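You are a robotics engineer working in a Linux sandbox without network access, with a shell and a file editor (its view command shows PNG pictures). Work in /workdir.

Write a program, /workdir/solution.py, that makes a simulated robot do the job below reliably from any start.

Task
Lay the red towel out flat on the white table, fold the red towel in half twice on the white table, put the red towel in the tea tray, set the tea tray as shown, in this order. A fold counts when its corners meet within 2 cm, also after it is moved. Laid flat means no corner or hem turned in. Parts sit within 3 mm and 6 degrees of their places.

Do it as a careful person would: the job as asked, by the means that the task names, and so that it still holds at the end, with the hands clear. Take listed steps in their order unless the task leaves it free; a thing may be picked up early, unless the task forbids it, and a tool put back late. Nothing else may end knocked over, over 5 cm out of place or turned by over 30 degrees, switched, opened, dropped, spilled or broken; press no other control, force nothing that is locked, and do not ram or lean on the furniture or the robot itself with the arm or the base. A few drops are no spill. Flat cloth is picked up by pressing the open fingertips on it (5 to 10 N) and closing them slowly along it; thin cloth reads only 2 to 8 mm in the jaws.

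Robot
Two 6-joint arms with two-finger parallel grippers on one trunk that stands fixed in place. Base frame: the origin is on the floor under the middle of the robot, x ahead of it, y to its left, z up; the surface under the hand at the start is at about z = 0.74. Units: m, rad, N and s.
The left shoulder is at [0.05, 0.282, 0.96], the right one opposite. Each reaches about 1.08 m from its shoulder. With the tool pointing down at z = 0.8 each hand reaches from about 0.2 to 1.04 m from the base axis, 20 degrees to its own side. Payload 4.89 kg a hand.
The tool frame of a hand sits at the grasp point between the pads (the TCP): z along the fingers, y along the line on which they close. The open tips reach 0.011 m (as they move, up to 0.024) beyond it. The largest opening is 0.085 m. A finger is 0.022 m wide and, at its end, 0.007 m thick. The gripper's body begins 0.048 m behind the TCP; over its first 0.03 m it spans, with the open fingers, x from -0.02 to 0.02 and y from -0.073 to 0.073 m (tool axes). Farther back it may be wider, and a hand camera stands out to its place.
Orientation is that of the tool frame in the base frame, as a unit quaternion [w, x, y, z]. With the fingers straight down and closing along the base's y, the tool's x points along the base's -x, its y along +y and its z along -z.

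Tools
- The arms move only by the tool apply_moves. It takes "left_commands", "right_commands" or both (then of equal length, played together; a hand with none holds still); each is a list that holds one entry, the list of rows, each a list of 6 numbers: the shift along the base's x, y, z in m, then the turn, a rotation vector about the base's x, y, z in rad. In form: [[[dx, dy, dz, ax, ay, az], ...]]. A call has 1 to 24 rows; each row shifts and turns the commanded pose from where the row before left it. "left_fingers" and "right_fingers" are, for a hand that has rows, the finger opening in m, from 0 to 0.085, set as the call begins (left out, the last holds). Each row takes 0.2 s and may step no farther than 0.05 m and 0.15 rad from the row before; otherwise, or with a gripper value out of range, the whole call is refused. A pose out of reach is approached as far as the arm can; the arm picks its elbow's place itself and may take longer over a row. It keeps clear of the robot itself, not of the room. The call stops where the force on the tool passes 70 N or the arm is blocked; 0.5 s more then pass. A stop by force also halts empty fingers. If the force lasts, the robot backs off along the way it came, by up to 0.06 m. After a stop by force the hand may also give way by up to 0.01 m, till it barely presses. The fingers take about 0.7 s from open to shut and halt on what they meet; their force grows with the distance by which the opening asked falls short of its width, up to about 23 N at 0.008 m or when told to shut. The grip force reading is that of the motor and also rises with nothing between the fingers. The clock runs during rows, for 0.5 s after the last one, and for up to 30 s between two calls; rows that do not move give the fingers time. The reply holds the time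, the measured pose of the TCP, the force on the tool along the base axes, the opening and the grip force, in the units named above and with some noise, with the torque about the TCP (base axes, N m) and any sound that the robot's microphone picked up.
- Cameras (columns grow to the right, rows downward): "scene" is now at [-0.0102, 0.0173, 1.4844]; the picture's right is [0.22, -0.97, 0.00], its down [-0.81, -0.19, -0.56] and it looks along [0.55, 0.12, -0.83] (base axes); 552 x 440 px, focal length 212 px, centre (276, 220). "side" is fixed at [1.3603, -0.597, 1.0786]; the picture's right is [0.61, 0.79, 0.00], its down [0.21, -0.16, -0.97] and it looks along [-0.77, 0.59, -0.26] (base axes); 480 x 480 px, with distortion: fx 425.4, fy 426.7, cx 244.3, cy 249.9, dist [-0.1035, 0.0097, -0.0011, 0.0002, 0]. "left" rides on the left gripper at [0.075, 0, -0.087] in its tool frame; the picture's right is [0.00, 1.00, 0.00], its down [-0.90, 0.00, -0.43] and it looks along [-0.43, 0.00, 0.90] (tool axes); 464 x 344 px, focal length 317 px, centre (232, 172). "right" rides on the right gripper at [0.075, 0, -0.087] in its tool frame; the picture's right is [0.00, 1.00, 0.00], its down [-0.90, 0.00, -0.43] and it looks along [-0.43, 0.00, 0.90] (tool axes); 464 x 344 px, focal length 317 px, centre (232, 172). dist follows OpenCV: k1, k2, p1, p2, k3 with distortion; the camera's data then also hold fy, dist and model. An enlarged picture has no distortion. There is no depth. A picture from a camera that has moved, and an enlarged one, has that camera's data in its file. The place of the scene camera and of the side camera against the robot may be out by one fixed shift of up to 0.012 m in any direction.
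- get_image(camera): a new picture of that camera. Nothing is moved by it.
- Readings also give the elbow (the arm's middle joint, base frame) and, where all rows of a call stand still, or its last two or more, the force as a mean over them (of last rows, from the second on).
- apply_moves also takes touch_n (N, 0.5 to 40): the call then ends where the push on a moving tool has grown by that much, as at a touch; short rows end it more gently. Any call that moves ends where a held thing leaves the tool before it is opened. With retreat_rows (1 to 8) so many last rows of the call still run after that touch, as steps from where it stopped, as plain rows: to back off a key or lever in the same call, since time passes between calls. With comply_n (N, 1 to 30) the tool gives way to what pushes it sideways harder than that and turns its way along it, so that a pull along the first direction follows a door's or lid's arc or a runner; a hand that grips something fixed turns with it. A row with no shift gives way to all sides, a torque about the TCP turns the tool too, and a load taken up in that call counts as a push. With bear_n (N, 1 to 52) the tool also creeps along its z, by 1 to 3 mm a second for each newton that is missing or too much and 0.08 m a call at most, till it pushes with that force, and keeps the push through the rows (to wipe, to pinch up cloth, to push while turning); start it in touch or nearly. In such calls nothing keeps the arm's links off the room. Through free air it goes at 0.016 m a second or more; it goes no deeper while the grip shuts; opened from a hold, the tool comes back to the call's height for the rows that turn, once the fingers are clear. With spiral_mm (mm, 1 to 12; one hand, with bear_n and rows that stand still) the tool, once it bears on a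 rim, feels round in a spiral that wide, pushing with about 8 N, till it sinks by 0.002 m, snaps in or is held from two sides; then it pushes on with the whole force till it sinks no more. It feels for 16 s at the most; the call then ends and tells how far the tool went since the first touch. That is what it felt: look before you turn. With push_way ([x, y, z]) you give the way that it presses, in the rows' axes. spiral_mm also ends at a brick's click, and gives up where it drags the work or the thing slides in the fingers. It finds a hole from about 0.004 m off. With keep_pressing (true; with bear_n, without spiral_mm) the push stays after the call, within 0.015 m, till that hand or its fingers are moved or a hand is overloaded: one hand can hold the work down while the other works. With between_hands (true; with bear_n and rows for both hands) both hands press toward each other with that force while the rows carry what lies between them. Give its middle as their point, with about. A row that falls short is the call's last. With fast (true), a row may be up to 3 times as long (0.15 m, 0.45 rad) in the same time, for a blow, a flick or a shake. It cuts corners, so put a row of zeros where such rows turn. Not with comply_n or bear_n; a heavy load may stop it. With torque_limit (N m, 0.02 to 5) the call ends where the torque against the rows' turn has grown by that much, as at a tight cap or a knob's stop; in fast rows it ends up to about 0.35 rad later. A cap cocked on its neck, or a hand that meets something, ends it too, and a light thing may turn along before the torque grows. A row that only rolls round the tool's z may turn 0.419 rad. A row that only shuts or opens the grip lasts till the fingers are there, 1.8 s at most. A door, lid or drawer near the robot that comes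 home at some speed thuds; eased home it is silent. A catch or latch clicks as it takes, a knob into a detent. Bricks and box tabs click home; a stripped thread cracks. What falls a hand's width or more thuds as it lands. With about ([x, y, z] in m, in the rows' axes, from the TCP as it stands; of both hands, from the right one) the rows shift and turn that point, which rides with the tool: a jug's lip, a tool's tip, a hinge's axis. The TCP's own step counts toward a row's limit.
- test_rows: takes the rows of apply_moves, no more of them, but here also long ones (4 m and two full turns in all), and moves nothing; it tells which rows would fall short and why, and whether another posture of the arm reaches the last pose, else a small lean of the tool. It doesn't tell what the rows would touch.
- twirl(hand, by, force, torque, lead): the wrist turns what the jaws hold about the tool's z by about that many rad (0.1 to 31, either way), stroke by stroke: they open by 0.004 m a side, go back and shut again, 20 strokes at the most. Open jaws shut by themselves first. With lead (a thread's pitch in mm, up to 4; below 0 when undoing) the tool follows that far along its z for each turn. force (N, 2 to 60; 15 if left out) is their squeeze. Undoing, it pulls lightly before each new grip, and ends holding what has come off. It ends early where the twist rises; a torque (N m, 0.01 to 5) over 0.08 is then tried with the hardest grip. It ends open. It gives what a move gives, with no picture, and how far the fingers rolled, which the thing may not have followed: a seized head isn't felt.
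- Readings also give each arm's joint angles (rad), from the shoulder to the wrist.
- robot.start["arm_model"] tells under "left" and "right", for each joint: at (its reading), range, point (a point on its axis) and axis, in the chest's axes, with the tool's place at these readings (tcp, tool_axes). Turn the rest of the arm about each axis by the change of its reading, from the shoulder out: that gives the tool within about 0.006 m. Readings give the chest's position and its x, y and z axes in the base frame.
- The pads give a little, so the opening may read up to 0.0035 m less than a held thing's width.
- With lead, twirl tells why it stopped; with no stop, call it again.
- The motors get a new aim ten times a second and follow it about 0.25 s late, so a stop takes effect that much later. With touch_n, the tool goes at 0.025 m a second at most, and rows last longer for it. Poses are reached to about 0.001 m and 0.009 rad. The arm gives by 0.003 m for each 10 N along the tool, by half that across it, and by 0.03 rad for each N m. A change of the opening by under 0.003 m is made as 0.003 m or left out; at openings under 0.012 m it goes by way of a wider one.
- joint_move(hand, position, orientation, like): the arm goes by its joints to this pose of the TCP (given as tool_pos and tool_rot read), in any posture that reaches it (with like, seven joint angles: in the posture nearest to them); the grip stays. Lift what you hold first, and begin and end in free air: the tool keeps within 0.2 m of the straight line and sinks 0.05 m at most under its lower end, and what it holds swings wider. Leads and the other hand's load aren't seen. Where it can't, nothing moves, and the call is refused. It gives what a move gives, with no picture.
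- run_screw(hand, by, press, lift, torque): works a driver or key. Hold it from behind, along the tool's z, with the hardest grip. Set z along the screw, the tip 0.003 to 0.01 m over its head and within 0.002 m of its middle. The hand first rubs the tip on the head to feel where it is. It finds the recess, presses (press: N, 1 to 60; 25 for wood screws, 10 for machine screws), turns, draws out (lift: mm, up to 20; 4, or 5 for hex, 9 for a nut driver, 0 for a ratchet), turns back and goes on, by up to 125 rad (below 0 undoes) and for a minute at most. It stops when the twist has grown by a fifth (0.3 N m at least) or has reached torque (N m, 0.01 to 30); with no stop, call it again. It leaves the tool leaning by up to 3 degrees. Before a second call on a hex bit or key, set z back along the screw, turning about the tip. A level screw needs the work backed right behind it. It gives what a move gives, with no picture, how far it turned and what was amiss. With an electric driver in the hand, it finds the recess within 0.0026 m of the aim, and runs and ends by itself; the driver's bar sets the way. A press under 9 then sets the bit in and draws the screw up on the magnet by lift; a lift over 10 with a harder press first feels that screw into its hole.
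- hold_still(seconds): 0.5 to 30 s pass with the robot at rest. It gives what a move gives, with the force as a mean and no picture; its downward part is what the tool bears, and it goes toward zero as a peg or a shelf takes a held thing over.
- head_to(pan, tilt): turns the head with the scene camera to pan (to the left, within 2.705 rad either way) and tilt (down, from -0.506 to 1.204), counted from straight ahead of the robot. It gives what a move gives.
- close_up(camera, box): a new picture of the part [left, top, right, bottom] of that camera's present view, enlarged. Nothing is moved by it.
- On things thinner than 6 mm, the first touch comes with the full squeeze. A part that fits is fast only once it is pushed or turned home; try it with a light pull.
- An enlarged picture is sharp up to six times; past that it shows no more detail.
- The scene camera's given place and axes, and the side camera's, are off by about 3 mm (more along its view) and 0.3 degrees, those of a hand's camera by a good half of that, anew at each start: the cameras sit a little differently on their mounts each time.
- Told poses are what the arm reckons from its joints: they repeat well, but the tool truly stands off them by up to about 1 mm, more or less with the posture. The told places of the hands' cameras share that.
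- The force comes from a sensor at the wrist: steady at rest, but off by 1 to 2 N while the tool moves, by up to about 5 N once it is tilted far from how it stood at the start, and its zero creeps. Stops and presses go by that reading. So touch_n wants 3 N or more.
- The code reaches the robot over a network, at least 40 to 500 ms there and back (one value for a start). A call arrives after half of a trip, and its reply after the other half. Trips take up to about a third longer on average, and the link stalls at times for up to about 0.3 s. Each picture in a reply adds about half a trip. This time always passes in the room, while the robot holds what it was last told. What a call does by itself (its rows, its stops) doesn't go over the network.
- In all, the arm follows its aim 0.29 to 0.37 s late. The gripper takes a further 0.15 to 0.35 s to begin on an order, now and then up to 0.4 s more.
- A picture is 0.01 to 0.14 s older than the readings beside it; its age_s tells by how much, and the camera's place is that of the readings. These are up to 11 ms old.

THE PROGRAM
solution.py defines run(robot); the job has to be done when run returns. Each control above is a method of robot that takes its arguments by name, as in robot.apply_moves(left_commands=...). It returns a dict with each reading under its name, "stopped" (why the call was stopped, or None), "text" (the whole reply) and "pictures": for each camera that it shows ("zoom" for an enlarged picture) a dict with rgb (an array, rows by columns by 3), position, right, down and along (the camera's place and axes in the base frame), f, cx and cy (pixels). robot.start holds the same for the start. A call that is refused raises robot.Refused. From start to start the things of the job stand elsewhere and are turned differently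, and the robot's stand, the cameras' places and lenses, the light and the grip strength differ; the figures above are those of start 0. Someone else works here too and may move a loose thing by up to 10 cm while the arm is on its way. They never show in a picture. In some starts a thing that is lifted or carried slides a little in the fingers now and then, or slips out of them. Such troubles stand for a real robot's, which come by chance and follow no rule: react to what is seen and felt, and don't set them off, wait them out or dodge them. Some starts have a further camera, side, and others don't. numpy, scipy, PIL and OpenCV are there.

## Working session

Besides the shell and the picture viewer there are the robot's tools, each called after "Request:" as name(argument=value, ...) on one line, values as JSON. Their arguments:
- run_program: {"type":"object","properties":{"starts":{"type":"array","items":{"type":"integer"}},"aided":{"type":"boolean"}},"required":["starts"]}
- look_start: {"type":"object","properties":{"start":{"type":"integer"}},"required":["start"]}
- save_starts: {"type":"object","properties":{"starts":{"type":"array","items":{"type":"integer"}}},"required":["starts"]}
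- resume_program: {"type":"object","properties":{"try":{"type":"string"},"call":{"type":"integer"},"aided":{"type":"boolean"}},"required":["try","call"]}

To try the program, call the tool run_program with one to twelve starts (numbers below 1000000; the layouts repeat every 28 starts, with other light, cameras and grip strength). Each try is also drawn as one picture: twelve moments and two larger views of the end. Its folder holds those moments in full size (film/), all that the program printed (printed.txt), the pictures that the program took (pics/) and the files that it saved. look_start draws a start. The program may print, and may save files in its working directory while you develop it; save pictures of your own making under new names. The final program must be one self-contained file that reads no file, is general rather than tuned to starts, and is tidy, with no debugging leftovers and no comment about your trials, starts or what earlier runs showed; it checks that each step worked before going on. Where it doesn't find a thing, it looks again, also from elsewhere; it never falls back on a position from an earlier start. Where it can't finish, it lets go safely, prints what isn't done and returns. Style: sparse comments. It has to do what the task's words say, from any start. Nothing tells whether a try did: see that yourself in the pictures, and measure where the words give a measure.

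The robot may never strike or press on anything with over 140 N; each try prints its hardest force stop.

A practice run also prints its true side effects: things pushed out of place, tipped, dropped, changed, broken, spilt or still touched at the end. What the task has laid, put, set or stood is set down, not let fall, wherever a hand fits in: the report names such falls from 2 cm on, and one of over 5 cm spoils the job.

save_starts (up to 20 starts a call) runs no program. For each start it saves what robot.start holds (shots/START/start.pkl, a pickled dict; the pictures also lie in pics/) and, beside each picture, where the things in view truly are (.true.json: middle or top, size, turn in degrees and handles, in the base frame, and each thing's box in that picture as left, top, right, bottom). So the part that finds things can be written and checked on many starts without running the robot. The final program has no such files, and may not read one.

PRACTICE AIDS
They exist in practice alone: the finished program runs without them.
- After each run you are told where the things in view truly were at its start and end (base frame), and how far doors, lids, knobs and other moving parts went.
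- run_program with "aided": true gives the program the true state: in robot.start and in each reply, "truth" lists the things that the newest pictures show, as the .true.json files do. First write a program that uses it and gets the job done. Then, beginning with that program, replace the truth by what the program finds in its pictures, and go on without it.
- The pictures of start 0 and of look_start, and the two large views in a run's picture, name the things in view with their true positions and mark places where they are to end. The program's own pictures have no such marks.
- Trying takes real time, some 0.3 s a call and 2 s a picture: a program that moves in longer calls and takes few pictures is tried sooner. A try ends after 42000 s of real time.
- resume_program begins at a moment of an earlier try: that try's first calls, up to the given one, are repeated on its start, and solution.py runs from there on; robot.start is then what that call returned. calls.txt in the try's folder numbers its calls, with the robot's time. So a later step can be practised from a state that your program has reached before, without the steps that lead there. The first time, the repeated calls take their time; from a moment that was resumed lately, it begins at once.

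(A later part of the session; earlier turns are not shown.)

```bash
cd /workdir; for s in 188 190 194; do echo == $s; grep -E "LAY|ST |FOLD|SETT|IN |! " runs/088_start$s/log.txt | cut -c1-230 | head -24; done; ls shots | tr '\n' ' '
```

```text
== 188
[ 321 c26 t65] LAY far
[ 461 c43 t106] ST [303, 454, 309, 451] [2, 7, 2, 2] in [1, 1, 0, 1] z [1, 1, 1, 1] d [306, 447, 306, 453] FLAT
[ 584 c58 t145] FOLD1 at [0.741, -0.259] sides [170.0, 468.0, 150.0, 453.0] dents [8.0, 19.0, 9.0, 6.0] top 0.762 D 451 458 11 34 469 440 (887,203,1) (888,192,1) (871,-266,1) (900,-248,2)
[ 922 c82 t212] LAY far
[1126 c99 t254] ST [308, 451, 308, 454] [1, 2, 3, 6] in [0, 1, 0, 0] z [1, 1, 1, 1] d [311, 447, 306, 449] FLAT
[1263 c114 t293] FOLD1 at [0.741, -0.259] sides [152.0, 457.0, 158.0, 452.0] dents [1.0, 5.0, 5.0, 1.0] top 0.754 D 453 455 2 3 453 455 (887,192,4) (886,194,3) (884,-261,1) (887,-261,3)
[1427 c141 t353] FOLD2 at [0.748, -0.251] sides [153.0, 228.0, 149.0, 228.0] dents [1.0, 2.0, 0.0, 1.0] top 0.757 D 7 11 3 6 12 5 (901,-33,3) (901,-30,1) (894,-25,9) (898,-26,4)
[1576 c174 t424] IN at [0.289, -0.197] sides [227.0, 152.0, 229.0, 154.0] dents [2.0, 1.0, 1.0, 1.0] top 0.76 D 9 12 7 5 9 9 (303,-52,6) (308,-46,6) (297,-48,12) (299,-44,9)
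== 190
[ 304 c26 t62] LAY far
[ 445 c43 t104] ST [302, 447, 308, 450] [1, 3, 1, 9] in [1, 1, 0, 1] z [1, 3, 1, 1] d [302, 442, 298, 454] b
[ 474 c53 t124] ST [302, 448, 307, 450] [2, 3, 2, 8] in [1, 1, 0, 1] z [1, 3, 1, 1] d [302, 442, 298, 455] b
[ 614 c68 t163] FOLD1 at [0.74, -0.255] sides [170.0, 456.0, 173.0, 448.0] dents [3.0, 7.0, 4.0, 1.0] top 0.763 D 452 454 49 31 451 458 (907,194,1) (858,198,10) (872,-256,1) (903,-258,7)
[ 946 c92 t231] LAY far
[1117 c109 t269] ST [309, 454, 307, 453] [2, 2, 1, 15] in [0, 0, 0, 9] z [1, 1, 1, 1] d [314, 448, 291, 438] b
[1154 c119 t290] ST [308, 453, 307, 453] [2, 2, 1, 16] in [0, 0, 0, 9] z [1, 1, 1, 1] d [314, 448, 290, 438] b
[1154 c119 t290] LAY over
[1291 c137 t328] ST [267, 448, 248, 458] [2, 1, 11, 4] in [0, 2, 6, 1] z [1, 2, 3, 2] d [238, 446, 193, 453] G
[1291 c137 t328] LAY near
[1426 c159 t374] ST [318, 458, 297, 447] [1, 3, 5, 8] in [0, 2, 1, 1] z [1, 2, 14, 1] d [314, 451, 279, 450] b
[1453 c169 t394] ST [317, 457, 300, 450] [1, 3, 4, 3] in [0, 1, 2, 1] z [1, 2, 14, 1] d [314, 451, 290, 451] G
[1453 c169 t394] LAY over
[1550 c187 t435] ST [265, 453, 267, 457] [3, 0, 1, 15] in [1, 4, 0, 9] z [1, 3, 3, 1] d [220, 451, 215, 442] b
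[1574 c197 t456] ST [266, 452, 268, 457] [3, 1, 2, 15] in [1, 4, 0, 9] z [1, 3, 3, 1] d [220, 451, 215, 442] b
[1574 c197 t456] LAY over
[1684 c215 t497] ST [270, 450, 240, 458] [2, 2, 4, 4] in [0, 2, 4, 0] z [1, 3, 3, 1] d [240, 446, 197, 457] G
[1684 c215 t497] LAY near
[1854 c237 t547] ST [314, 454, 310, 458] [2, 1, 4, 2] in [0, 1, 2, 1] z [1, 3, 13, 1] d [316, 447, 305, 457] FLAT
[1943 c252 t583] FOLD1 at [0.74, -0.26] sides [151.0, 457.0, 150.0, 457.0] dents [1.0, 3.0, 2.0, 1.0] top 0.755 D 456 449 17 3 455 450 (888,195,1) (880,189,15) (888,-260,4) (886,-261,1)
[2055 c272 t631] FOLD2 at [0.737, -0.242] sides [155.0, 224.0, 152.0, 225.0] dents [0.0, 1.0, 3.0, 0.0] top 0.755 D 11 4 9 2 9 4 (890,-17,1) (890,-18,10) (891,-22,9) (892,-22,11)
[2199 c290 t676] SETTLED at [0.738, -0.301] sides [152.0, 230.0, 154.0, 225.0] dents [1.0, 1.0, 4.0, 3.0] top 0.752 D 7 7 11 3 5 9 (892,-80,1) (887,-71,6) (891,-77,6) (890,-80,8)
[2331 c316 t733] IN at [0.29, -0.207] sides [225.0, 151.0, 226.0, 155.0] dents [2.0, 1.0, 0.0, 1.0] top 0.76 D 6 5 6 3 7 4 (298,-53,5) (292,-55,7) (293,-50,9) (294,-53,10)
[2493 c422 t913] ! bring stopped in row 6 (right hand): the held thing left the tool; the commanded pose is now the measured one
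== 194
[ 315 c26 t67] LAY far
[ 468 c43 t109] ST [303, 442, 302, 447] [1, 5, 2, 7] in [0, 1, 0, 0] z [1, 2, 12, 1] d [306, 438, 298, 456] FLAT
[ 610 c58 t150] FOLD1 at [0.741, -0.258] sides [167.0, 449.0, 171.0, 447.0] dents [11.0, 9.0, 5.0, 5.0] top 0.765 D 451 458 33 27 458 452 (903,199,5) (870,200,2) (871,-258,1) (898,-252,3)
[ 977 c82 t218] LAY far
[1190 c99 t261] ST [313, 450, 300, 448] [2, 1, 2, 25] in [1, 1, 0, 10] z [1, 2, 1, 1] d [313, 447, 282, 421] b
[1230 c109 t282] ST [314, 450, 304, 449] [2, 2, 1, 25] in [0, 1, 0, 16] z [1, 3, 1, 1] d [313, 447, 278, 424] b
[1230 c109 t282] LAY over
[1370 c127 t326] ST [270, 442, 240, 454] [4, 2, 8, 6] in [0, 0, 17, 0] z [1, 2, 2, 1] d [222, 425, 216, 450] G
[1370 c127 t326] LAY near
[1508 c149 t376] ST [318, 449, 303, 451] [3, 2, 17, 3] in [0, 2, 4, 0] z [1, 2, 22, 4] d [317, 437, 285, 453] G
[1536 c159 t397] ST [326, 414, 263, 460] [4, 6, 61, 11] in [0, 1, 6, 0] z [1, 3, 11, 5] d [316, 431, 136, 452] b
[1537 c159 t397] LAY far
[1656 c177 t443] ST [281, 442, 215, 456] [2, 3, 20, 8] in [0, 7, 2, 0] z [1, 18, 12, 6] d [258, 436, 157, 453] b
[1683 c187 t464] ST [281, 442, 216, 456] [2, 3, 20, 7] in [0, 8, 1, 0] z [1, 18, 12, 5] d [258, 436, 158, 454] G
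[1684 c187 t464] LAY near
[1861 c209 t515] ST [318, 448, 295, 449] [2, 5, 2, 8] in [0, 2, 0, 0] z [1, 3, 17, 3] d [312, 446, 286, 455] b
[1889 c219 t536] ST [318, 448, 297, 450] [1, 5, 2, 3] in [0, 2, 0, 0] z [1, 3, 17, 4] d [312, 446, 293, 455] G
[1890 c219 t536] LAY over
[2018 c237 t579] ST [272, 449, 248, 450] [7, 3, 13, 21] in [0, 4, 5, 11] z [1, 3, 12, 1] d [219, 443, 168, 439] b
[2044 c247 t600] ST [271, 449, 256, 453] [5, 3, 12, 24] in [0, 4, 7, 17] z [1, 3, 13, 1] d [220, 442, 171, 426] b
[2044 c247 t600] LAY over
[2175 c265 t644] ST [273, 447, 240, 455] [2, 2, 4, 3] in [0, 0, 18, 0] z [1, 3, 4, 10] d [240, 420, 220, 453] G
[2175 c265 t644] LAY near
[2326 c287 t695] ST [321, 450, 306, 455] [1, 3, 19, 2] in [0, 1, 5, 0] z [1, 1, 20, 7] d [318, 434, 287, 458] G
0 1 10 11 12 13 14 15 16 17 18 19 2 20 21 22 23 24 25 26 27 28 29 3 30 31 32 33 34 35 4 5 56 57 58 59 6 7 8 9 
```

```bash
cd /workdir; for s in 188 190 194; do echo == $s; grep -B6 -E "FOLD1" runs/088_start$s/log.txt | grep -E "inspect|pinch|FOLD1" | cut -c1-250; done; grep -h -B6 FOLD1 runs/088_start1{86,87,89,91}/log.txt | grep -E "> pinch|< pinch" | cut -c1-200
```

```text
== 188
[ 461 c43 t106] < inspect O(1.030)  TRUE [[1.026, 0.209, 0.741], [0.72, 0.201, 0.741], [0.739, -0.252, 0.741], [1.045, -0.238, 0.741]] sides [306, 453, 306, 447] top 0.752 open 0.96
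[ 466 c45 t115] > pinch {l:[0.873, 0.182, 0.742, 1.61, 0.0, 0.35], r:[0.888, -0.226, 0.742, -1.532, 0.0, 0.0]} 0.042 8
[ 510 c49 t126] < pinch [left, right] w 0.0020 0.0020 
[ 584 c58 t145] < inspect O(0.544)  TRUE [[0.887, 0.203, 0.741], [0.888, 0.192, 0.741], [0.871, -0.266, 0.741], [0.9, -0.248, 0.742]] sides [11, 458, 34, 451] top 0.762 open 0.53
[ 584 c58 t145] FOLD1 at [0.741, -0.259] sides [170.0, 468.0, 150.0, 453.0] dents [8.0, 19.0, 9.0, 6.0] top 0.762 D 451 458 11 34 469 440 (887,203,1) (888,192,1) (871,-266,1) (900,-248,2)
[1126 c99 t254] < inspect O(1.038)  TRUE [[1.03, 0.201, 0.741], [0.724, 0.209, 0.741], [0.721, -0.24, 0.741], [1.032, -0.246, 0.741]] sides [306, 449, 311, 447] top 0.752 open 0.97
[1132 c101 t263] > pinch {l:[0.876, 0.189, 0.742, 1.567, 0.0, 0.35], r:[0.875, -0.22, 0.742, -1.574, 0.0, 0.0]} 0.042 8
[1191 c105 t274] < pinch [left, right] w 0.0024 0.0033 
[1263 c114 t293] < inspect O(0.528)  TRUE [[0.887, 0.192, 0.744], [0.886, 0.194, 0.743], [0.884, -0.261, 0.741], [0.887, -0.261, 0.743]] sides [2, 455, 3, 453] top 0.754 open 0.51
[1263 c114 t293] FOLD1 at [0.741, -0.259] sides [152.0, 457.0, 158.0, 452.0] dents [1.0, 5.0, 5.0, 1.0] top 0.754 D 453 455 2 3 453 455 (887,192,4) (886,194,3) (884,-261,1) (887,-261,3)
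== 190
[ 474 c53 t124] < inspect O(1.015)  TRUE [[1.021, 0.207, 0.741], [0.723, 0.204, 0.741], [0.74, -0.251, 0.741], [1.042, -0.235, 0.743]] sides [298, 455, 302, 442] top 0.754 open 0.95
[ 480 c55 t133] > pinch {l:[0.867, 0.18, 0.742, 1.624, 0.0, 0.35], r:[0.888, -0.224, 0.742, -1.518, 0.0, 0.0]} 0.042 8
[ 537 c59 t143] < pinch [left, right] w 0.0020 0.0025 
[ 614 c68 t163] < inspect O(0.578)  TRUE [[0.907, 0.194, 0.741], [0.858, 0.198, 0.75], [0.872, -0.256, 0.741], [0.903, -0.258, 0.747]] sides [49, 454, 31, 452] top 0.763 open 0.56
[ 614 c68 t163] FOLD1 at [0.74, -0.255] sides [170.0, 456.0, 173.0, 448.0] dents [3.0, 7.0, 4.0, 1.0] top 0.763 D 452 454 49 31 451 458 (907,194,1) (858,198,10) (872,-256,1) (903,-258,7)
[1854 c237 t547] < inspect O(1.059)  TRUE [[0.683, 0.197, 0.741], [0.988, 0.188, 0.753], [0.993, -0.259, 0.743], [0.677, -0.26, 0.741]] sides [305, 447, 316, 457] top 0.753 open 1.0
[1860 c239 t555] > pinch {l:[0.838, 0.174, 0.742, 1.566, 0.0, 0.35], r:[0.836, -0.238, 0.742, -1.575, 0.0, 0.0]} 0.042 8
[1886 c243 t563] < pinch [left, right] w 0.0020 0.0025 
[1943 c252 t583] < inspect O(0.515)  TRUE [[0.888, 0.195, 0.741], [0.88, 0.189, 0.755], [0.888, -0.26, 0.744], [0.886, -0.261, 0.741]] sides [17, 449, 3, 456] top 0.755 open 0.5
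[1943 c252 t583] FOLD1 at [0.74, -0.26] sides [151.0, 457.0, 150.0, 457.0] dents [1.0, 3.0, 2.0, 1.0] top 0.755 D 456 449 17 3 455 450 (888,195,1) (880,189,15) (888,-260,4) (886,-261,1)
== 194
[ 468 c43 t109] < inspect O(1.000)  TRUE [[1.021, 0.204, 0.752], [0.723, 0.204, 0.741], [0.738, -0.252, 0.741], [1.044, -0.234, 0.742]] sides [298, 456, 306, 438] top 0.758 open 0.95
[ 474 c45 t118] > pinch {l:[0.868, 0.176, 0.742, 1.619, 0.0, 0.35], r:[0.887, -0.224, 0.742, -1.522, 0.0, 0.0]} 0.042 8
[ 535 c49 t130] < pinch [left, right] w 0.0020 0.0020 
[ 610 c58 t150] < inspect O(0.558)  TRUE [[0.903, 0.199, 0.745], [0.87, 0.2, 0.742], [0.871, -0.258, 0.741], [0.898, -0.252, 0.743]] sides [33, 458, 27, 451] top 0.765 open 0.54
[ 610 c58 t150] FOLD1 at [0.741, -0.258] sides [167.0, 449.0, 171.0, 447.0] dents [11.0, 9.0, 5.0, 5.0] top 0.765 D 451 458 33 27 458 452 (903,199,5) (870,200,2) (871,-258,1) (898,-252,3)
[4306 c567 t1346] < inspect O(1.054)  TRUE [[0.683, 0.199, 0.748], [0.98, 0.192, 0.756], [0.996, -0.257, 0.742], [0.68, -0.258, 0.741]] sides [297, 449, 316, 457] top 0.756 open 1.0
[4312 c569 t1355] > pinch {l:[0.834, 0.174, 0.742, 1.582, 0.0, 0.35], r:[0.839, -0.235, 0.742, -1.559, 0.0, 0.0]} 0.042 8
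[4342 c573 t1363] < pinch [left, right] w 0.0024 0.0024 
[4408 c582 t1384] < inspect O(0.513)  TRUE [[0.88, 0.2, 0.741], [0.868, 0.188, 0.761], [0.886, -0.258, 0.743], [0.887, -0.257, 0.741]] sides [26, 446, 2, 457] top 0.761 open 0.51
[4408 c582 t1384] FOLD1 at [0.738, -0.258] sides [155.0, 454.0, 148.0, 452.0] dents [1.0, 3.0, 2.0, 1.0] top 0.761 D 457 446 26 2 458 445 (880,200,1) (868,188,21) (886,-258,3) (887,-257,1)
[ 666 c67 t163] > pinch {l:[0.83, 0.173, 0.742, 1.578, 0.0, 0.35], r:[0.833, -0.234, 0.742, -1.564, 0.0, 0.0]} 0.042 8
[ 728 c71 t174] < pinch [left, right] w 0.0020 0.0024 
[ 631 c67 t161] > pinch {l:[0.838, 0.169, 0.742, 1.562, 0.0, 0.35], r:[0.834, -0.239, 0.742, -1.58, 0.0, 0.0]} 0.042 8
[ 694 c71 t172] < pinch [left, right] w 0.0023 0.0027 
[ 685 c77 t184] > pinch {l:[0.842, 0.173, 0.742, 1.549, 0.0, 0.35], r:[0.833, -0.239, 0.742, -1.592, 0.0, 0.0]} 0.042 8
[ 753 c81 t195] < pinch [left, right] w 0.0020 0.0027 
[ 848 c95 t226] > pinch {l:[0.837, 0.175, 0.742, 1.576, 0.0, 0.35], r:[0.839, -0.233, 0.742, -1.565, 0.0, 0.0]} 0.042 8
[ 902 c99 t237] < pinch [left, right] w 0.0019 0.0027 
```

```bash
cd /workdir; cat om.sh; python3 - <<'EOF'
import cv2,glob,numpy as np
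rows=[]
for s,ks in ((188,None),(190,None),(194,None)):
    fs=sorted(glob.glob(f'runs/088_start{s}/o_*.png'))
    print(s,[f.split('/')[-1] for f in fs[:16]])
EOF
ls runs/088_start190/pics | head -40
```

```text
#!/bin/bash
# om.sh cols files... : montage of small outline drawings
python3 - "$@" <<'PY'
import sys,cv2,numpy as np,re
cols=int(sys.argv[1]); ims=[]
for f in sys.argv[2:]:
    im=cv2.imread(f)
    if im.shape[0]>260: s=250/im.shape[0]; im=cv2.resize(im,None,fx=s,fy=s,interpolation=cv2.INTER_AREA)
    b=np.zeros((250,336,3),np.uint8); im=im[:250,:336]; b[:im.shape[0],:im.shape[1]]=im
    cv2.putText(b,re.sub(r'runs/|pics/|start|\.png','',f),(3,244),0,0.45,(0,255,255),1); ims.append(b)
while len(ims)%cols: ims.append(np.zeros_like(ims[0]))
cv2.imwrite('v/m1.png',np.vstack([np.hstack(ims[i:i+cols]) for i in range(0,len(ims),cols)]))
PY
188 ['o_001_1.png', 'o_002_1.png', 'o_003_2.png', 'o_004_1.png', 'o_005_2.png', 'o_006_1.png', 'o_007_2.png', 'o_008_1.png', 'o_009_3.png', 'o_010_1.png', 'o_011_3.png', 'o_012_1.png', 'o_013_2.png', 'o_014_1.png', 'o_015_2.png', 'o_016_1.png']
190 ['o_001_1.png', 'o_002_1.png', 'o_003_2.png', 'o_004_1.png', 'o_005_2.png', 'o_006_1.png', 'o_007_2.png', 'o_008_1.png', 'o_009_3.png', 'o_010_1.png', 'o_011_3.png', 'o_012_1.png', 'o_013_3.png', 'o_014_1.png', 'o_015_2.png', 'o_016_1.png']
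194 ['o_001_1.png', 'o_002_1.png', 'o_003_2.png', 'o_004_1.png', 'o_005_2.png', 'o_006_1.png', 'o_007_2.png', 'o_008_1.png', 'o_009_3.png', 'o_010_1.png', 'o_011_3.png', 'o_012_1.png', 'o_013_2.png', 'o_014_1.png', 'o_015_2.png', 'o_016_1.png']
000_left.json
000_left.png
000_right.json
000_right.png
000_scene.json
000_scene.png
000_side.json
000_side.png
002_right.json
002_right.png
004_right.json
004_right.png
007_right.json
007_right.png
018_left.json
018_left.png
020_left.json
020_left.png
035_left.json
035_left.png
037_left.json
037_left.png
055_right.json
055_right.png
057_left.json
057_left.png
058_right.json
058_right.png
067_right.json
067_right.png
070_left.json
070_left.png
071_right.json
071_right.png
086_right.json
086_right.png
089_left.json
089_left.png
090_right.json
090_right.png
```

```bash
cd /workdir; python3 - <<'EOF'
import cv2,glob,numpy as np
rows=[]
for s,ks in ((188,('045_right','047_left','048_right','057_right','060_left','061_right')),(190,('055_right','057_left','058_right','067_right','070_left','071_right')),(194,None)):
    fs=sorted(glob.glob(f'runs/088_start{s}/pics/*.png')); print([f.split('/')[-1][:-4] for f in fs[4:20]])
EOF
grep -n get_image runs/088_start190/calls.txt | head -16 | tr '\n' ';'
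```

```text
['002_right', '004_right', '007_right', '019_left', '021_left', '035_left', '038_left', '055_right', '057_left', '058_right', '074_right', '076_left', '077_right', '080_right', '082_right', '092_left']
['002_right', '004_right', '007_right', '018_left', '020_left', '035_left', '037_left', '055_right', '057_left', '058_right', '067_right', '070_left', '071_right', '086_right', '089_left', '090_right']
['002_right', '005_right', '007_right', '019_left', '021_left', '035_left', '038_left', '055_right', '057_left', '058_right', '074_right', '076_left', '077_right', '080_right', '082_right', '092_left']
2:2 2.5 s get_image;4:4 4.7 s get_image;6:6 8.2 s get_image;14:14 29.7 s get_image;16:16 33.2 s get_image;26:26 62.4 s get_image;28:28 65.9 s get_image;40:40 99.8 s get_image;42:42 104.1 s get_image;43:43 104.3 s get_image;50:50 120.1 s get_image;52:52 124.4 s get_image;53:53 124.6 s get_image;65:65 159.4 s get_image;67:67 163.8 s get_image;68:68 164.0 s get_image;
```

```bash
cd /workdir; python3 - <<'EOF'
import cv2,glob,numpy as np
rows=[]
for s,ks in ((188,('057_left','058_right','076_left','077_right')),(190,('070_left','071_right','089_left','090_right')),(194,('057_left','058_right','076_left','077_right'))):
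    rows.append(np.hstack([cv2.resize(cv2.imread(f'runs/088_start{s}/pics/{k}.png'),None,fx=0.8,fy=0.8,interpolation=cv2.INTER_AREA) for k in ks]))
cv2.imwrite('v/m1.png',np.vstack(rows))
EOF
```

```text
(no output)
```

View /workdir/v/m1.png

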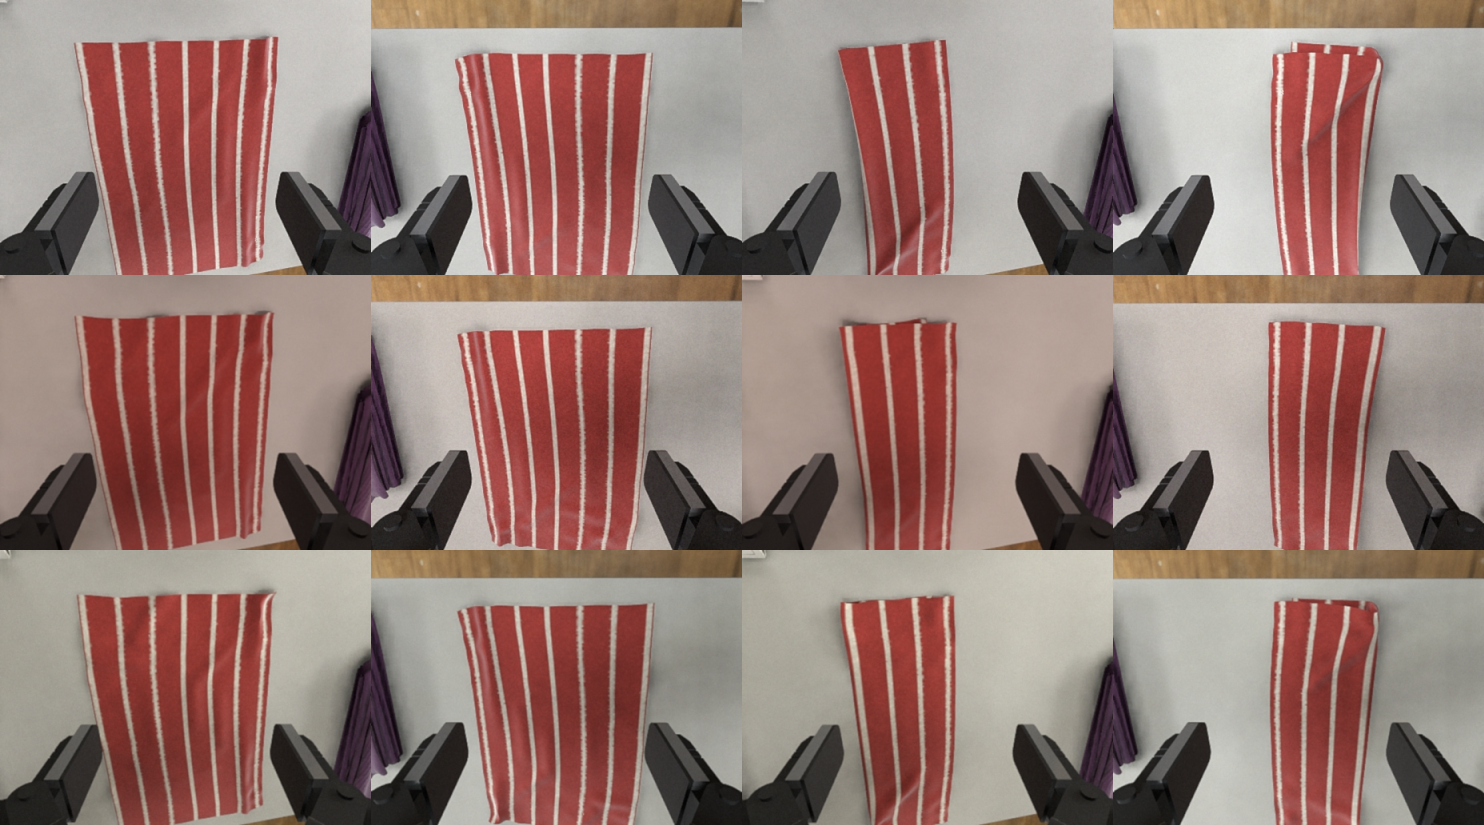

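```bash
cd /workdir; sed -n '/IN at/,$p' runs/088_start190/log.txt | cut -c1-200 | sed -n 2,200p | grep -v "low look" | head -90; cat runs/088_start190/printed.txt | tail
```

```text
[2348 c329 t750] TEA tray [0.395, -0.09] -0.010 gggshhh [0.84, 0.82, 0.81, 0.81, 0.83, 0.82, 0.81] tray 0.44 None
[2348 c329 t750]     ['err(1.3,0.5) z0.740 t0', 'err(1.1,0.3) z0.740 t0', 'err(0.1,0.4) z0.740 t0', 'err(0.1,1.2) z0.740 t0', 'err(0.1,1.1) z0.740 t0', 'err(0.3,2.2) z0.740 t0', 'err(1.8,1.8) z0.740 t
[2358 c332 t764] pin ring (0.4212,0.0045) moved 6.8 yaw 3.1 sc 0.84 
[2363 c335 t771] pin ring (0.4208,0.0053) moved 6.0 yaw 0.0 sc 0.95 
[2366 c337 t774] pin ring (0.2899,0.0050) moved 7.7 yaw -0.0 sc 0.94 
[2368 c339 t777] pin glass holder (0.2635,0.1028) moved 3.0 yaw 0.7 sc 0.84 err(-0.5,-0.2) z0.740 t0
[2375 c344 t786] < pick [0.264, 0.103] w 0.0851 0.0476 
[2383 c347 t793] down True lack 0.6 off [-0.0, 0.2] F [-0.5, -1.1, 0.4] w 0.0476 g 43.8
[2386 c351 t798] pin glass holder (0.2893,0.0058) moved 1.0 yaw -0.0 sc 0.94 err(-0.7,0.8) z0.744 t0
[2388 c353 t800] pin ring (0.3550,0.0046) moved 7.4 yaw -0.0 sc 0.94 
[2390 c355 t803] pin glass holder (0.3424,0.1044) moved 2.0 yaw 0.6 sc 0.87 err(-0.6,0.4) z0.740 t0
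[2397 c360 t812] < pick [0.342, 0.104] w 0.0851 0.0479 
[2406 c363 t819] down True lack 0.1 off [-0.4, 0.6] F [0.6, -0.8, 0.8] w 0.0479 g 43.7
[2411 c367 t824] pin glass holder (0.3540,0.0053) moved 1.2 yaw -0.0 sc 0.94 err(-1.0,0.3) z0.744 t0
[2412 c369 t826] pin ring (0.4206,0.0044) moved 6.8 yaw -0.0 sc 0.95 
[2415 c371 t829] pin glass holder (0.4365,0.1324) moved 2.7 yaw -0.0 sc 0.83 err(-0.5,-1.6) z0.740 t0
[2422 c376 t838] < pick [0.436, 0.132] w 0.0851 0.0476 
[2430 c379 t845] down True lack 0.1 off [0.3, -0.2] F [-0.7, -0.6, 2.1] w 0.0476 g 43.3
[2433 c383 t850] pin glass holder (0.4208,0.0040) moved 0.5 yaw -0.0 sc 0.93 err(-0.2,-0.0) z0.744 t0
[2435 c385 t852] pin glass holder (0.2894,0.0052) moved 7.7 yaw -0.0 sc 0.93 err(-0.6,0.2) z0.744 t0
[2437 c387 t855] pin tea glass (0.3661,0.1824) moved 2.1 yaw -0.0 sc 0.85 err(0.1,-1.6) z0.740 t0
[2442 c391 t861] < pick [0.366, 0.182] w 0.0851 0.0487 
[2453 c394 t870] down True lack 0.0 off [0.1, 0.0] F [-0.1, -0.8, 0.7] w 0.0487 g 42.7
[2458 c398 t875] pin tea glass (0.2893,0.0054) moved 0.3 yaw -0.0 sc 0.78 err(-0.7,-0.6) z0.749 t0
[2460 c400 t877] pin glass holder (0.3542,0.0051) moved 7.2 yaw -0.0 sc 0.93 err(-0.8,0.1) z0.744 t0
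[2462 c402 t880] pin tea glass (0.2715,0.1916) moved 2.1 yaw 0.2 sc 0.82 err(0.5,-1.4) z0.740 t0
[2468 c406 t887] < pick [0.271, 0.192] w 0.0851 0.0493 
[2478 c409 t895] down True lack 0.8 off [0.6, 0.7] F [0.0, -0.4, 0.9] w 0.0493 g 43.8
[2482 c413 t900] pin tea glass (0.3541,0.0059) moved 0.8 yaw -0.0 sc 0.76 err(0.1,-1.1) z0.749 t0
[2484 c415 t902] pin glass holder (0.4210,0.0038) moved 7.4 yaw -0.0 sc 0.93 err(0.0,-0.2) z0.744 t0
[2486 c417 t905] pin tea glass (0.5095,0.1891) moved 2.4 yaw -0.0 sc 0.84 err(-0.5,-1.9) z0.740 t0
[2492 c421 t911] < pick [0.51, 0.189] w 0.0851 0.0468 
[2493 c422 t913]    stop: stopped in row 6 (right hand): the held thing left the tool; the commanded pose is now the measured one
[2493 c422 t913] ! bring stopped in row 6 (right hand): the held thing left the tool; the commanded pose is now the measured one
[2513 c437 t931] TEA tray [0.395, -0.089] -0.010 gggsh [0.83, 0.81, 0.8, 0.79, 0.89] tray 0.41 None
[2513 c437 t931]     ['err(0.5,1.7) z0.749 t0', 'err(0.1,1.3) z0.749 t0', 'err(0.6,0.8) z0.740 t0', 'err(0.1,1.2) z0.740 t0', 'err(-0.2,2.8) z0.744 t0']
[2519 c439 t940] pin glass holder (0.4209,0.0038) moved 7.5 yaw -0.0 sc 0.93 err(-0.1,-0.2) z0.744 t0
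[2521 c441 t942] pin tea glass (0.5021,0.1885) moved 2.3 yaw -0.0 sc 0.84 err(0.1,-1.5) z0.740 t0
[2526 c445 t948] < pick [0.502, 0.189] w 0.0851 0.0468 
[2572 c449 t972] SPIRAL None time: 972.8 left_tool_pos: [0.8425, 0.2997, 1.1228] left_tool_rot: [0.15, 0.0, 0.989, 0.001] left_contact_force: [-0.2, -0.7, -1.3] left_mean force: [-0.04, -0.71, -0.95] 
[2572 c449 t972] down False lack 17.6 off [3.4, 1.0] F [1.5, -0.9, 6.7] w 0.0473 g 43.7
[2579 c452 t977] down False lack 17.6 off [0.1, 0.4] F [0.7, -1.0, 2.0] w 0.0473 g 44.1
[2581 c454 t980] ! bring the tea glass did not go into its place
[2601 c469 t999] TEA tray [0.386, -0.104] 0.020 gggsh [0.85, 0.8, 0.77, 0.83, 0.91] tray 0.38 None
[2601 c469 t999]     ['err(0.1,1.8) z0.749 t0', 'err(1.0,1.8) z0.749 t0', 'err(0.7,-0.1) z0.740 t0', 'err(0.0,1.1) z0.740 t0', 'err(-0.7,2.6) z0.744 t0']
[2607 c471 t1007] pin glass holder (0.4078,-0.0104) moved 7.5 yaw 0.0 sc 0.9 err(-0.2,-0.4) z0.744 t0
[2609 c473 t1009] pin tea glass (0.4493,0.1450) moved 2.4 yaw -0.0 sc 0.83 err(-0.7,-2.0) z0.740 t0
[2614 c477 t1015] < pick [0.449, 0.145] w 0.0851 0.0473 
[2625 c480 t1024] down True lack 0.1 off [1.1, -0.3] F [0.7, -0.7, 1.5] w 0.0473 g 43.9
[2629 c484 t1028] pin tea glass (0.4096,-0.0107) moved 1.8 yaw 0.0 sc 0.8 err(-0.4,-1.7) z0.749 t0
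[2631 c486 t1030] pin tea glass (0.4098,-0.0103) moved 2.0 yaw -0.0 sc 0.77 err(-0.2,-1.3) z0.749 t0
[2637 c490 t1037] < pick [0.41, -0.01] w 0.0851 0.0473 
[2656 c494 t1050]    stop: stopped in row 4 (right hand): it sank and bears again, or is held from two sides; the commanded pose is now t
[2656 c494 t1050] SPIRAL stopped in row 4 (right hand): it sank and bears again, or is held from two sides; the commanded pose is now the measured one time: 1050.1 left_tool_pos: [0.8426, 0.2997, 1.12
[2656 c494 t1050] down True lack -0.5 off [1.9, -3.8] F [0.8, -1.0, 1.6] w 0.0468 g 41.4
[2661 c498 t1054] pin tea glass (0.4081,-0.0111) moved 0.7 yaw 0.0 sc 0.78 err(0.1,-1.1) z0.749 t0
[2663 c500 t1057] pin ring (0.4821,-0.0092) moved 7.8 yaw 0.0 sc 0.88 
[2665 c502 t1059] pin sugar shaker (0.5363,0.0958) moved 2.4 yaw -0.0 sc 0.73 err(-0.7,-1.2) z0.740 t0
[2672 c507 t1068] < pick [0.536, 0.096] w 0.0851 0.0552 
[2680 c510 t1075] down True lack 0.5 off [0.3, -0.2] F [0.6, -0.7, 0.1] w 0.0552 g 43.9
[2685 c514 t1080] pin sugar shaker (0.4831,-0.0099) moved 1.2 yaw 0.0 sc 0.81 err(0.1,-0.9) z0.744 t0
[2702 c527 t1096] TEA tray [0.386, -0.104] 0.020 gggs [0.84, 0.81, 0.8, 0.85] tray 0.35 None
[2702 c527 t1096]     ['err(0.2,1.6) z0.749 t0', 'err(1.2,1.6) z0.749 t0', 'err(0.1,1.2) z0.749 t0', 'err(-0.1,2.4) z0.744 t0']
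[2702 c527 t1096] END
Starting over, as this failed: fold it once
Trying again: stopped in row 6 (right hand): the held thing left the tool; the commanded pose is now the measured one
Trying again: the tea glass did not go into its place
Done.
```

```bash
cd /workdir; for s in 191 195; do echo == $s; grep -B4 -A8 "left the tool" runs/088_start$s/log.txt | cut -c1-200 | head -40; done
```

```text
== 191
[1564 c216 t495] pin ring (0.3554,0.0052) moved 4.5 yaw 0.0 sc 0.96 
[1566 c218 t498] pin glass holder (0.3533,0.0948) moved 1.9 yaw 0.8 sc 0.89 err(0.3,0.8) z0.740 t0
[1570 c221 t503]    low look 0.88 off 1.5
[1573 c223 t508] < pick [0.353, 0.095] w 0.0853 0.0464 
[1575 c224 t510]    stop: stopped in row 6 (right hand): the held thing left the tool; the commanded pose is now the measured one
[1575 c224 t510] ! bring stopped in row 6 (right hand): the held thing left the tool; the commanded pose is now the measured one
[1595 c239 t530] TEA tray [0.396, -0.091] 0.000 gggshhh [0.84, 0.83, 0.83, 0.76, 0.94, 0.88, 0.82] tray 0.47 None
[1595 c239 t530]     ['err(1.2,0.9) z0.740 t0', 'err(1.6,0.6) z0.740 t0', 'err(1.5,0.5) z0.740 t0', 'err(1.3,0.6) z0.740 t0', 'err(1.7,3.0) z0.744 t0', 'err(0.5,1.6) z0.740 t0', 'err(0.8,1.7) z0.740 t
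[1600 c241 t538] pin ring (0.3552,0.0053) moved 4.5 yaw 0.0 sc 0.95 
[1605 c243 t542] pin glass holder (0.3424,0.1195) moved 1.3 yaw 1.4 sc 0.81 err(0.4,0.5) z0.740 t0
[1609 c246 t547]    low look 0.82 off 2.3
[1612 c248 t551] < pick [0.342, 0.12] w 0.0853 0.0473 
[1623 c251 t560] down True lack 0.3 off [-0.5, 0.3] F [0.8, 0.1, 0.2] w 0.0464 g 25.6
[1627 c255 t565] pin glass holder (0.3527,0.0060) moved 2.6 yaw 0.0 sc 0.95 err(-1.3,-0.0) z0.744 t0
== 195
[1403 c177 t413] pin ring (0.3550,0.0054) moved 2.4 yaw 0.0 sc 0.96 
[1406 c179 t417] pin glass holder (0.4437,0.1019) moved 1.8 yaw 0.8 sc 0.86 err(0.7,0.9) z0.740 t0
[1410 c182 t422]    low look 0.9 off 1.1
[1413 c184 t426] < pick [0.444, 0.102] w 0.0847 0.0471 
[1415 c185 t428]    stop: stopped in row 5 (right hand): the held thing left the tool; the commanded pose is now the measured one
[1415 c185 t428] ! bring stopped in row 5 (right hand): the held thing left the tool; the commanded pose is now the measured one
[1436 c200 t449] TEA tray [0.394, -0.094] 0.000 gggshhh [0.86, 0.84, 0.78, 0.62, 0.89, 0.88, 0.81] tray 0.56 None
[1436 c200 t449]     ['err(-1.7,-0.1) z0.740 t0', 'err(-2.2,0.1) z0.740 t0', 'err(-1.0,0.0) z0.740 t0', 'err(1.3,0.8) z0.740 t0', 'err(-1.5,0.2) z0.744 t0', 'err(-1.7,0.0) z0.740 t0', 'err(-2.0,0.4) z
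[1441 c202 t457] pin ring (0.3554,0.0055) moved 1.9 yaw 0.0 sc 0.96 
[1444 c204 t460] pin glass holder (0.4428,0.1019) moved 1.8 yaw 0.8 sc 0.9 err(-0.2,0.9) z0.740 t0
[1448 c207 t465]    low look 0.89 off 1.0
[1451 c209 t470] < pick [0.443, 0.102] w 0.0847 0.0464 
[1460 c212 t477] down True lack -0.3 off [0.7, 0.5] F [0.4, 0.8, 0.7] w 0.0464 g 25.6
[1465 c216 t483] pin glass holder (0.3548,0.0065) moved 1.2 yaw 0.0 sc 0.92 err(-0.2,0.5) z0.744 t0
```

```bash
cd /workdir; grep -hE "^.{0,22} down (True|False)" runs/*/log.txt | awk '{for(i=1;i<=NF;i++) if($i=="lack" && ($(i+1)>2.5 || $(i+1)<-2.5)) print}' | cut -c1-120 | head -40; grep -hcE " down (True|False)" runs/*/log.txt | paste -sd+ | bc; grep -h -A1 "SPIRAL" runs/*/log.txt | grep " down " | cut -c1-120
```

```text
[ 102 c33 t89] down True lack 3.1 off [0.4, 0.4] F [1.6, -5.5, 8.3] w 0.0465
[1533 c242 t614] down True lack 4.6 off [-0.3, 0.8] F [0.0, -3.8, 6.9] w 0.0464 g 31.9
[1703 c222 t524] down True lack -3.0 off [-3.0, -1.1] F [1.0, -5.7, 8.7] w 0.0464 g 23.2
[1805 c253 t587] down True lack 3.8 off [0.1, 0.3] F [-0.5, 0.2, 0.0] w 0.0464 g 25.0
[2572 c449 t972] down False lack 17.6 off [3.4, 1.0] F [1.5, -0.9, 6.7] w 0.0473 g 43.7
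[2579 c452 t977] down False lack 17.6 off [0.1, 0.4] F [0.7, -1.0, 2.0] w 0.0473 g 44.1
[1694 c266 t599] down True lack 3.8 off [0.4, 0.8] F [-1.6, -6.8, 8.7] w 0.0464 g 27.5
[ 102 c33 t89] down True lack 3.1 off [0.4, 0.4] F [1.6, -5.5, 8.3] w 0.0465
[ 240 c123 t231] down True lack -0.9 off [-0.1, 1.0] F [1.3, -4.6, 8.7] w 0.0555
[2469 c406 t900] down True lack -1.2 off [-0.2, 0.3] F [-1.0, -1.8, 7.1] w 0.0552
[1533 c242 t614] down True lack 4.6 off [-0.3, 0.8] F [0.0, -3.8, 6.9] w 0.0464 g 31.9
[1703 c222 t524] down True lack -3.0 off [-3.0, -1.1] F [1.0, -5.7, 8.7] w 0.0464 g 23.2
[1779 c237 t562] down True lack 1.9 off [-1.5, 0.0] F [-5.2, -2.2, 7.4] w 0.0464 g 25.2
[2572 c449 t972] down False lack 17.6 off [3.4, 1.0] F [1.5, -0.9, 6.7] w 0.0473 g 43.7
[2656 c494 t1050] down True lack -0.5 off [1.9, -3.8] F [0.8, -1.0, 1.6] w 0.0468 g 41.4
[1694 c266 t599] down True lack 3.8 off [0.4, 0.8] F [-1.6, -6.8, 8.7] w 0.0464 g 27.5
[1777 c300 t671] down True lack 0.6 off [3.0, -4.5] F [0.1, 0.7, 0.6] w 0.0467 g 26.0bash: bc: command not found
```

```bash
cd /workdir; python3 - <<'EOF'
import cv2,glob,numpy as np
ims=[]
for s in range(28):
    f=glob.glob(f'shots/{s}/pics/*side.png') or glob.glob(f'shots/{s+28}/pics/*side.png') or glob.glob(f'shots/{s+56}/pics/*side.png')
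    if f:
        im=cv2.resize(cv2.imread(f[0])[:330],(240,165),interpolation=cv2.INTER_AREA); cv2.putText(im,str(s),(3,14),0,0.5,(0,255,255),1); ims.append(im)
print(len(ims))
while len(ims)%6: ims.append(np.zeros_like(ims[0]))
cv2.imwrite('v/m1.png',np.vstack([np.hstack(ims[i:i+6]) for i in range(0,len(ims),6)]))
EOF
```

```text
28
```

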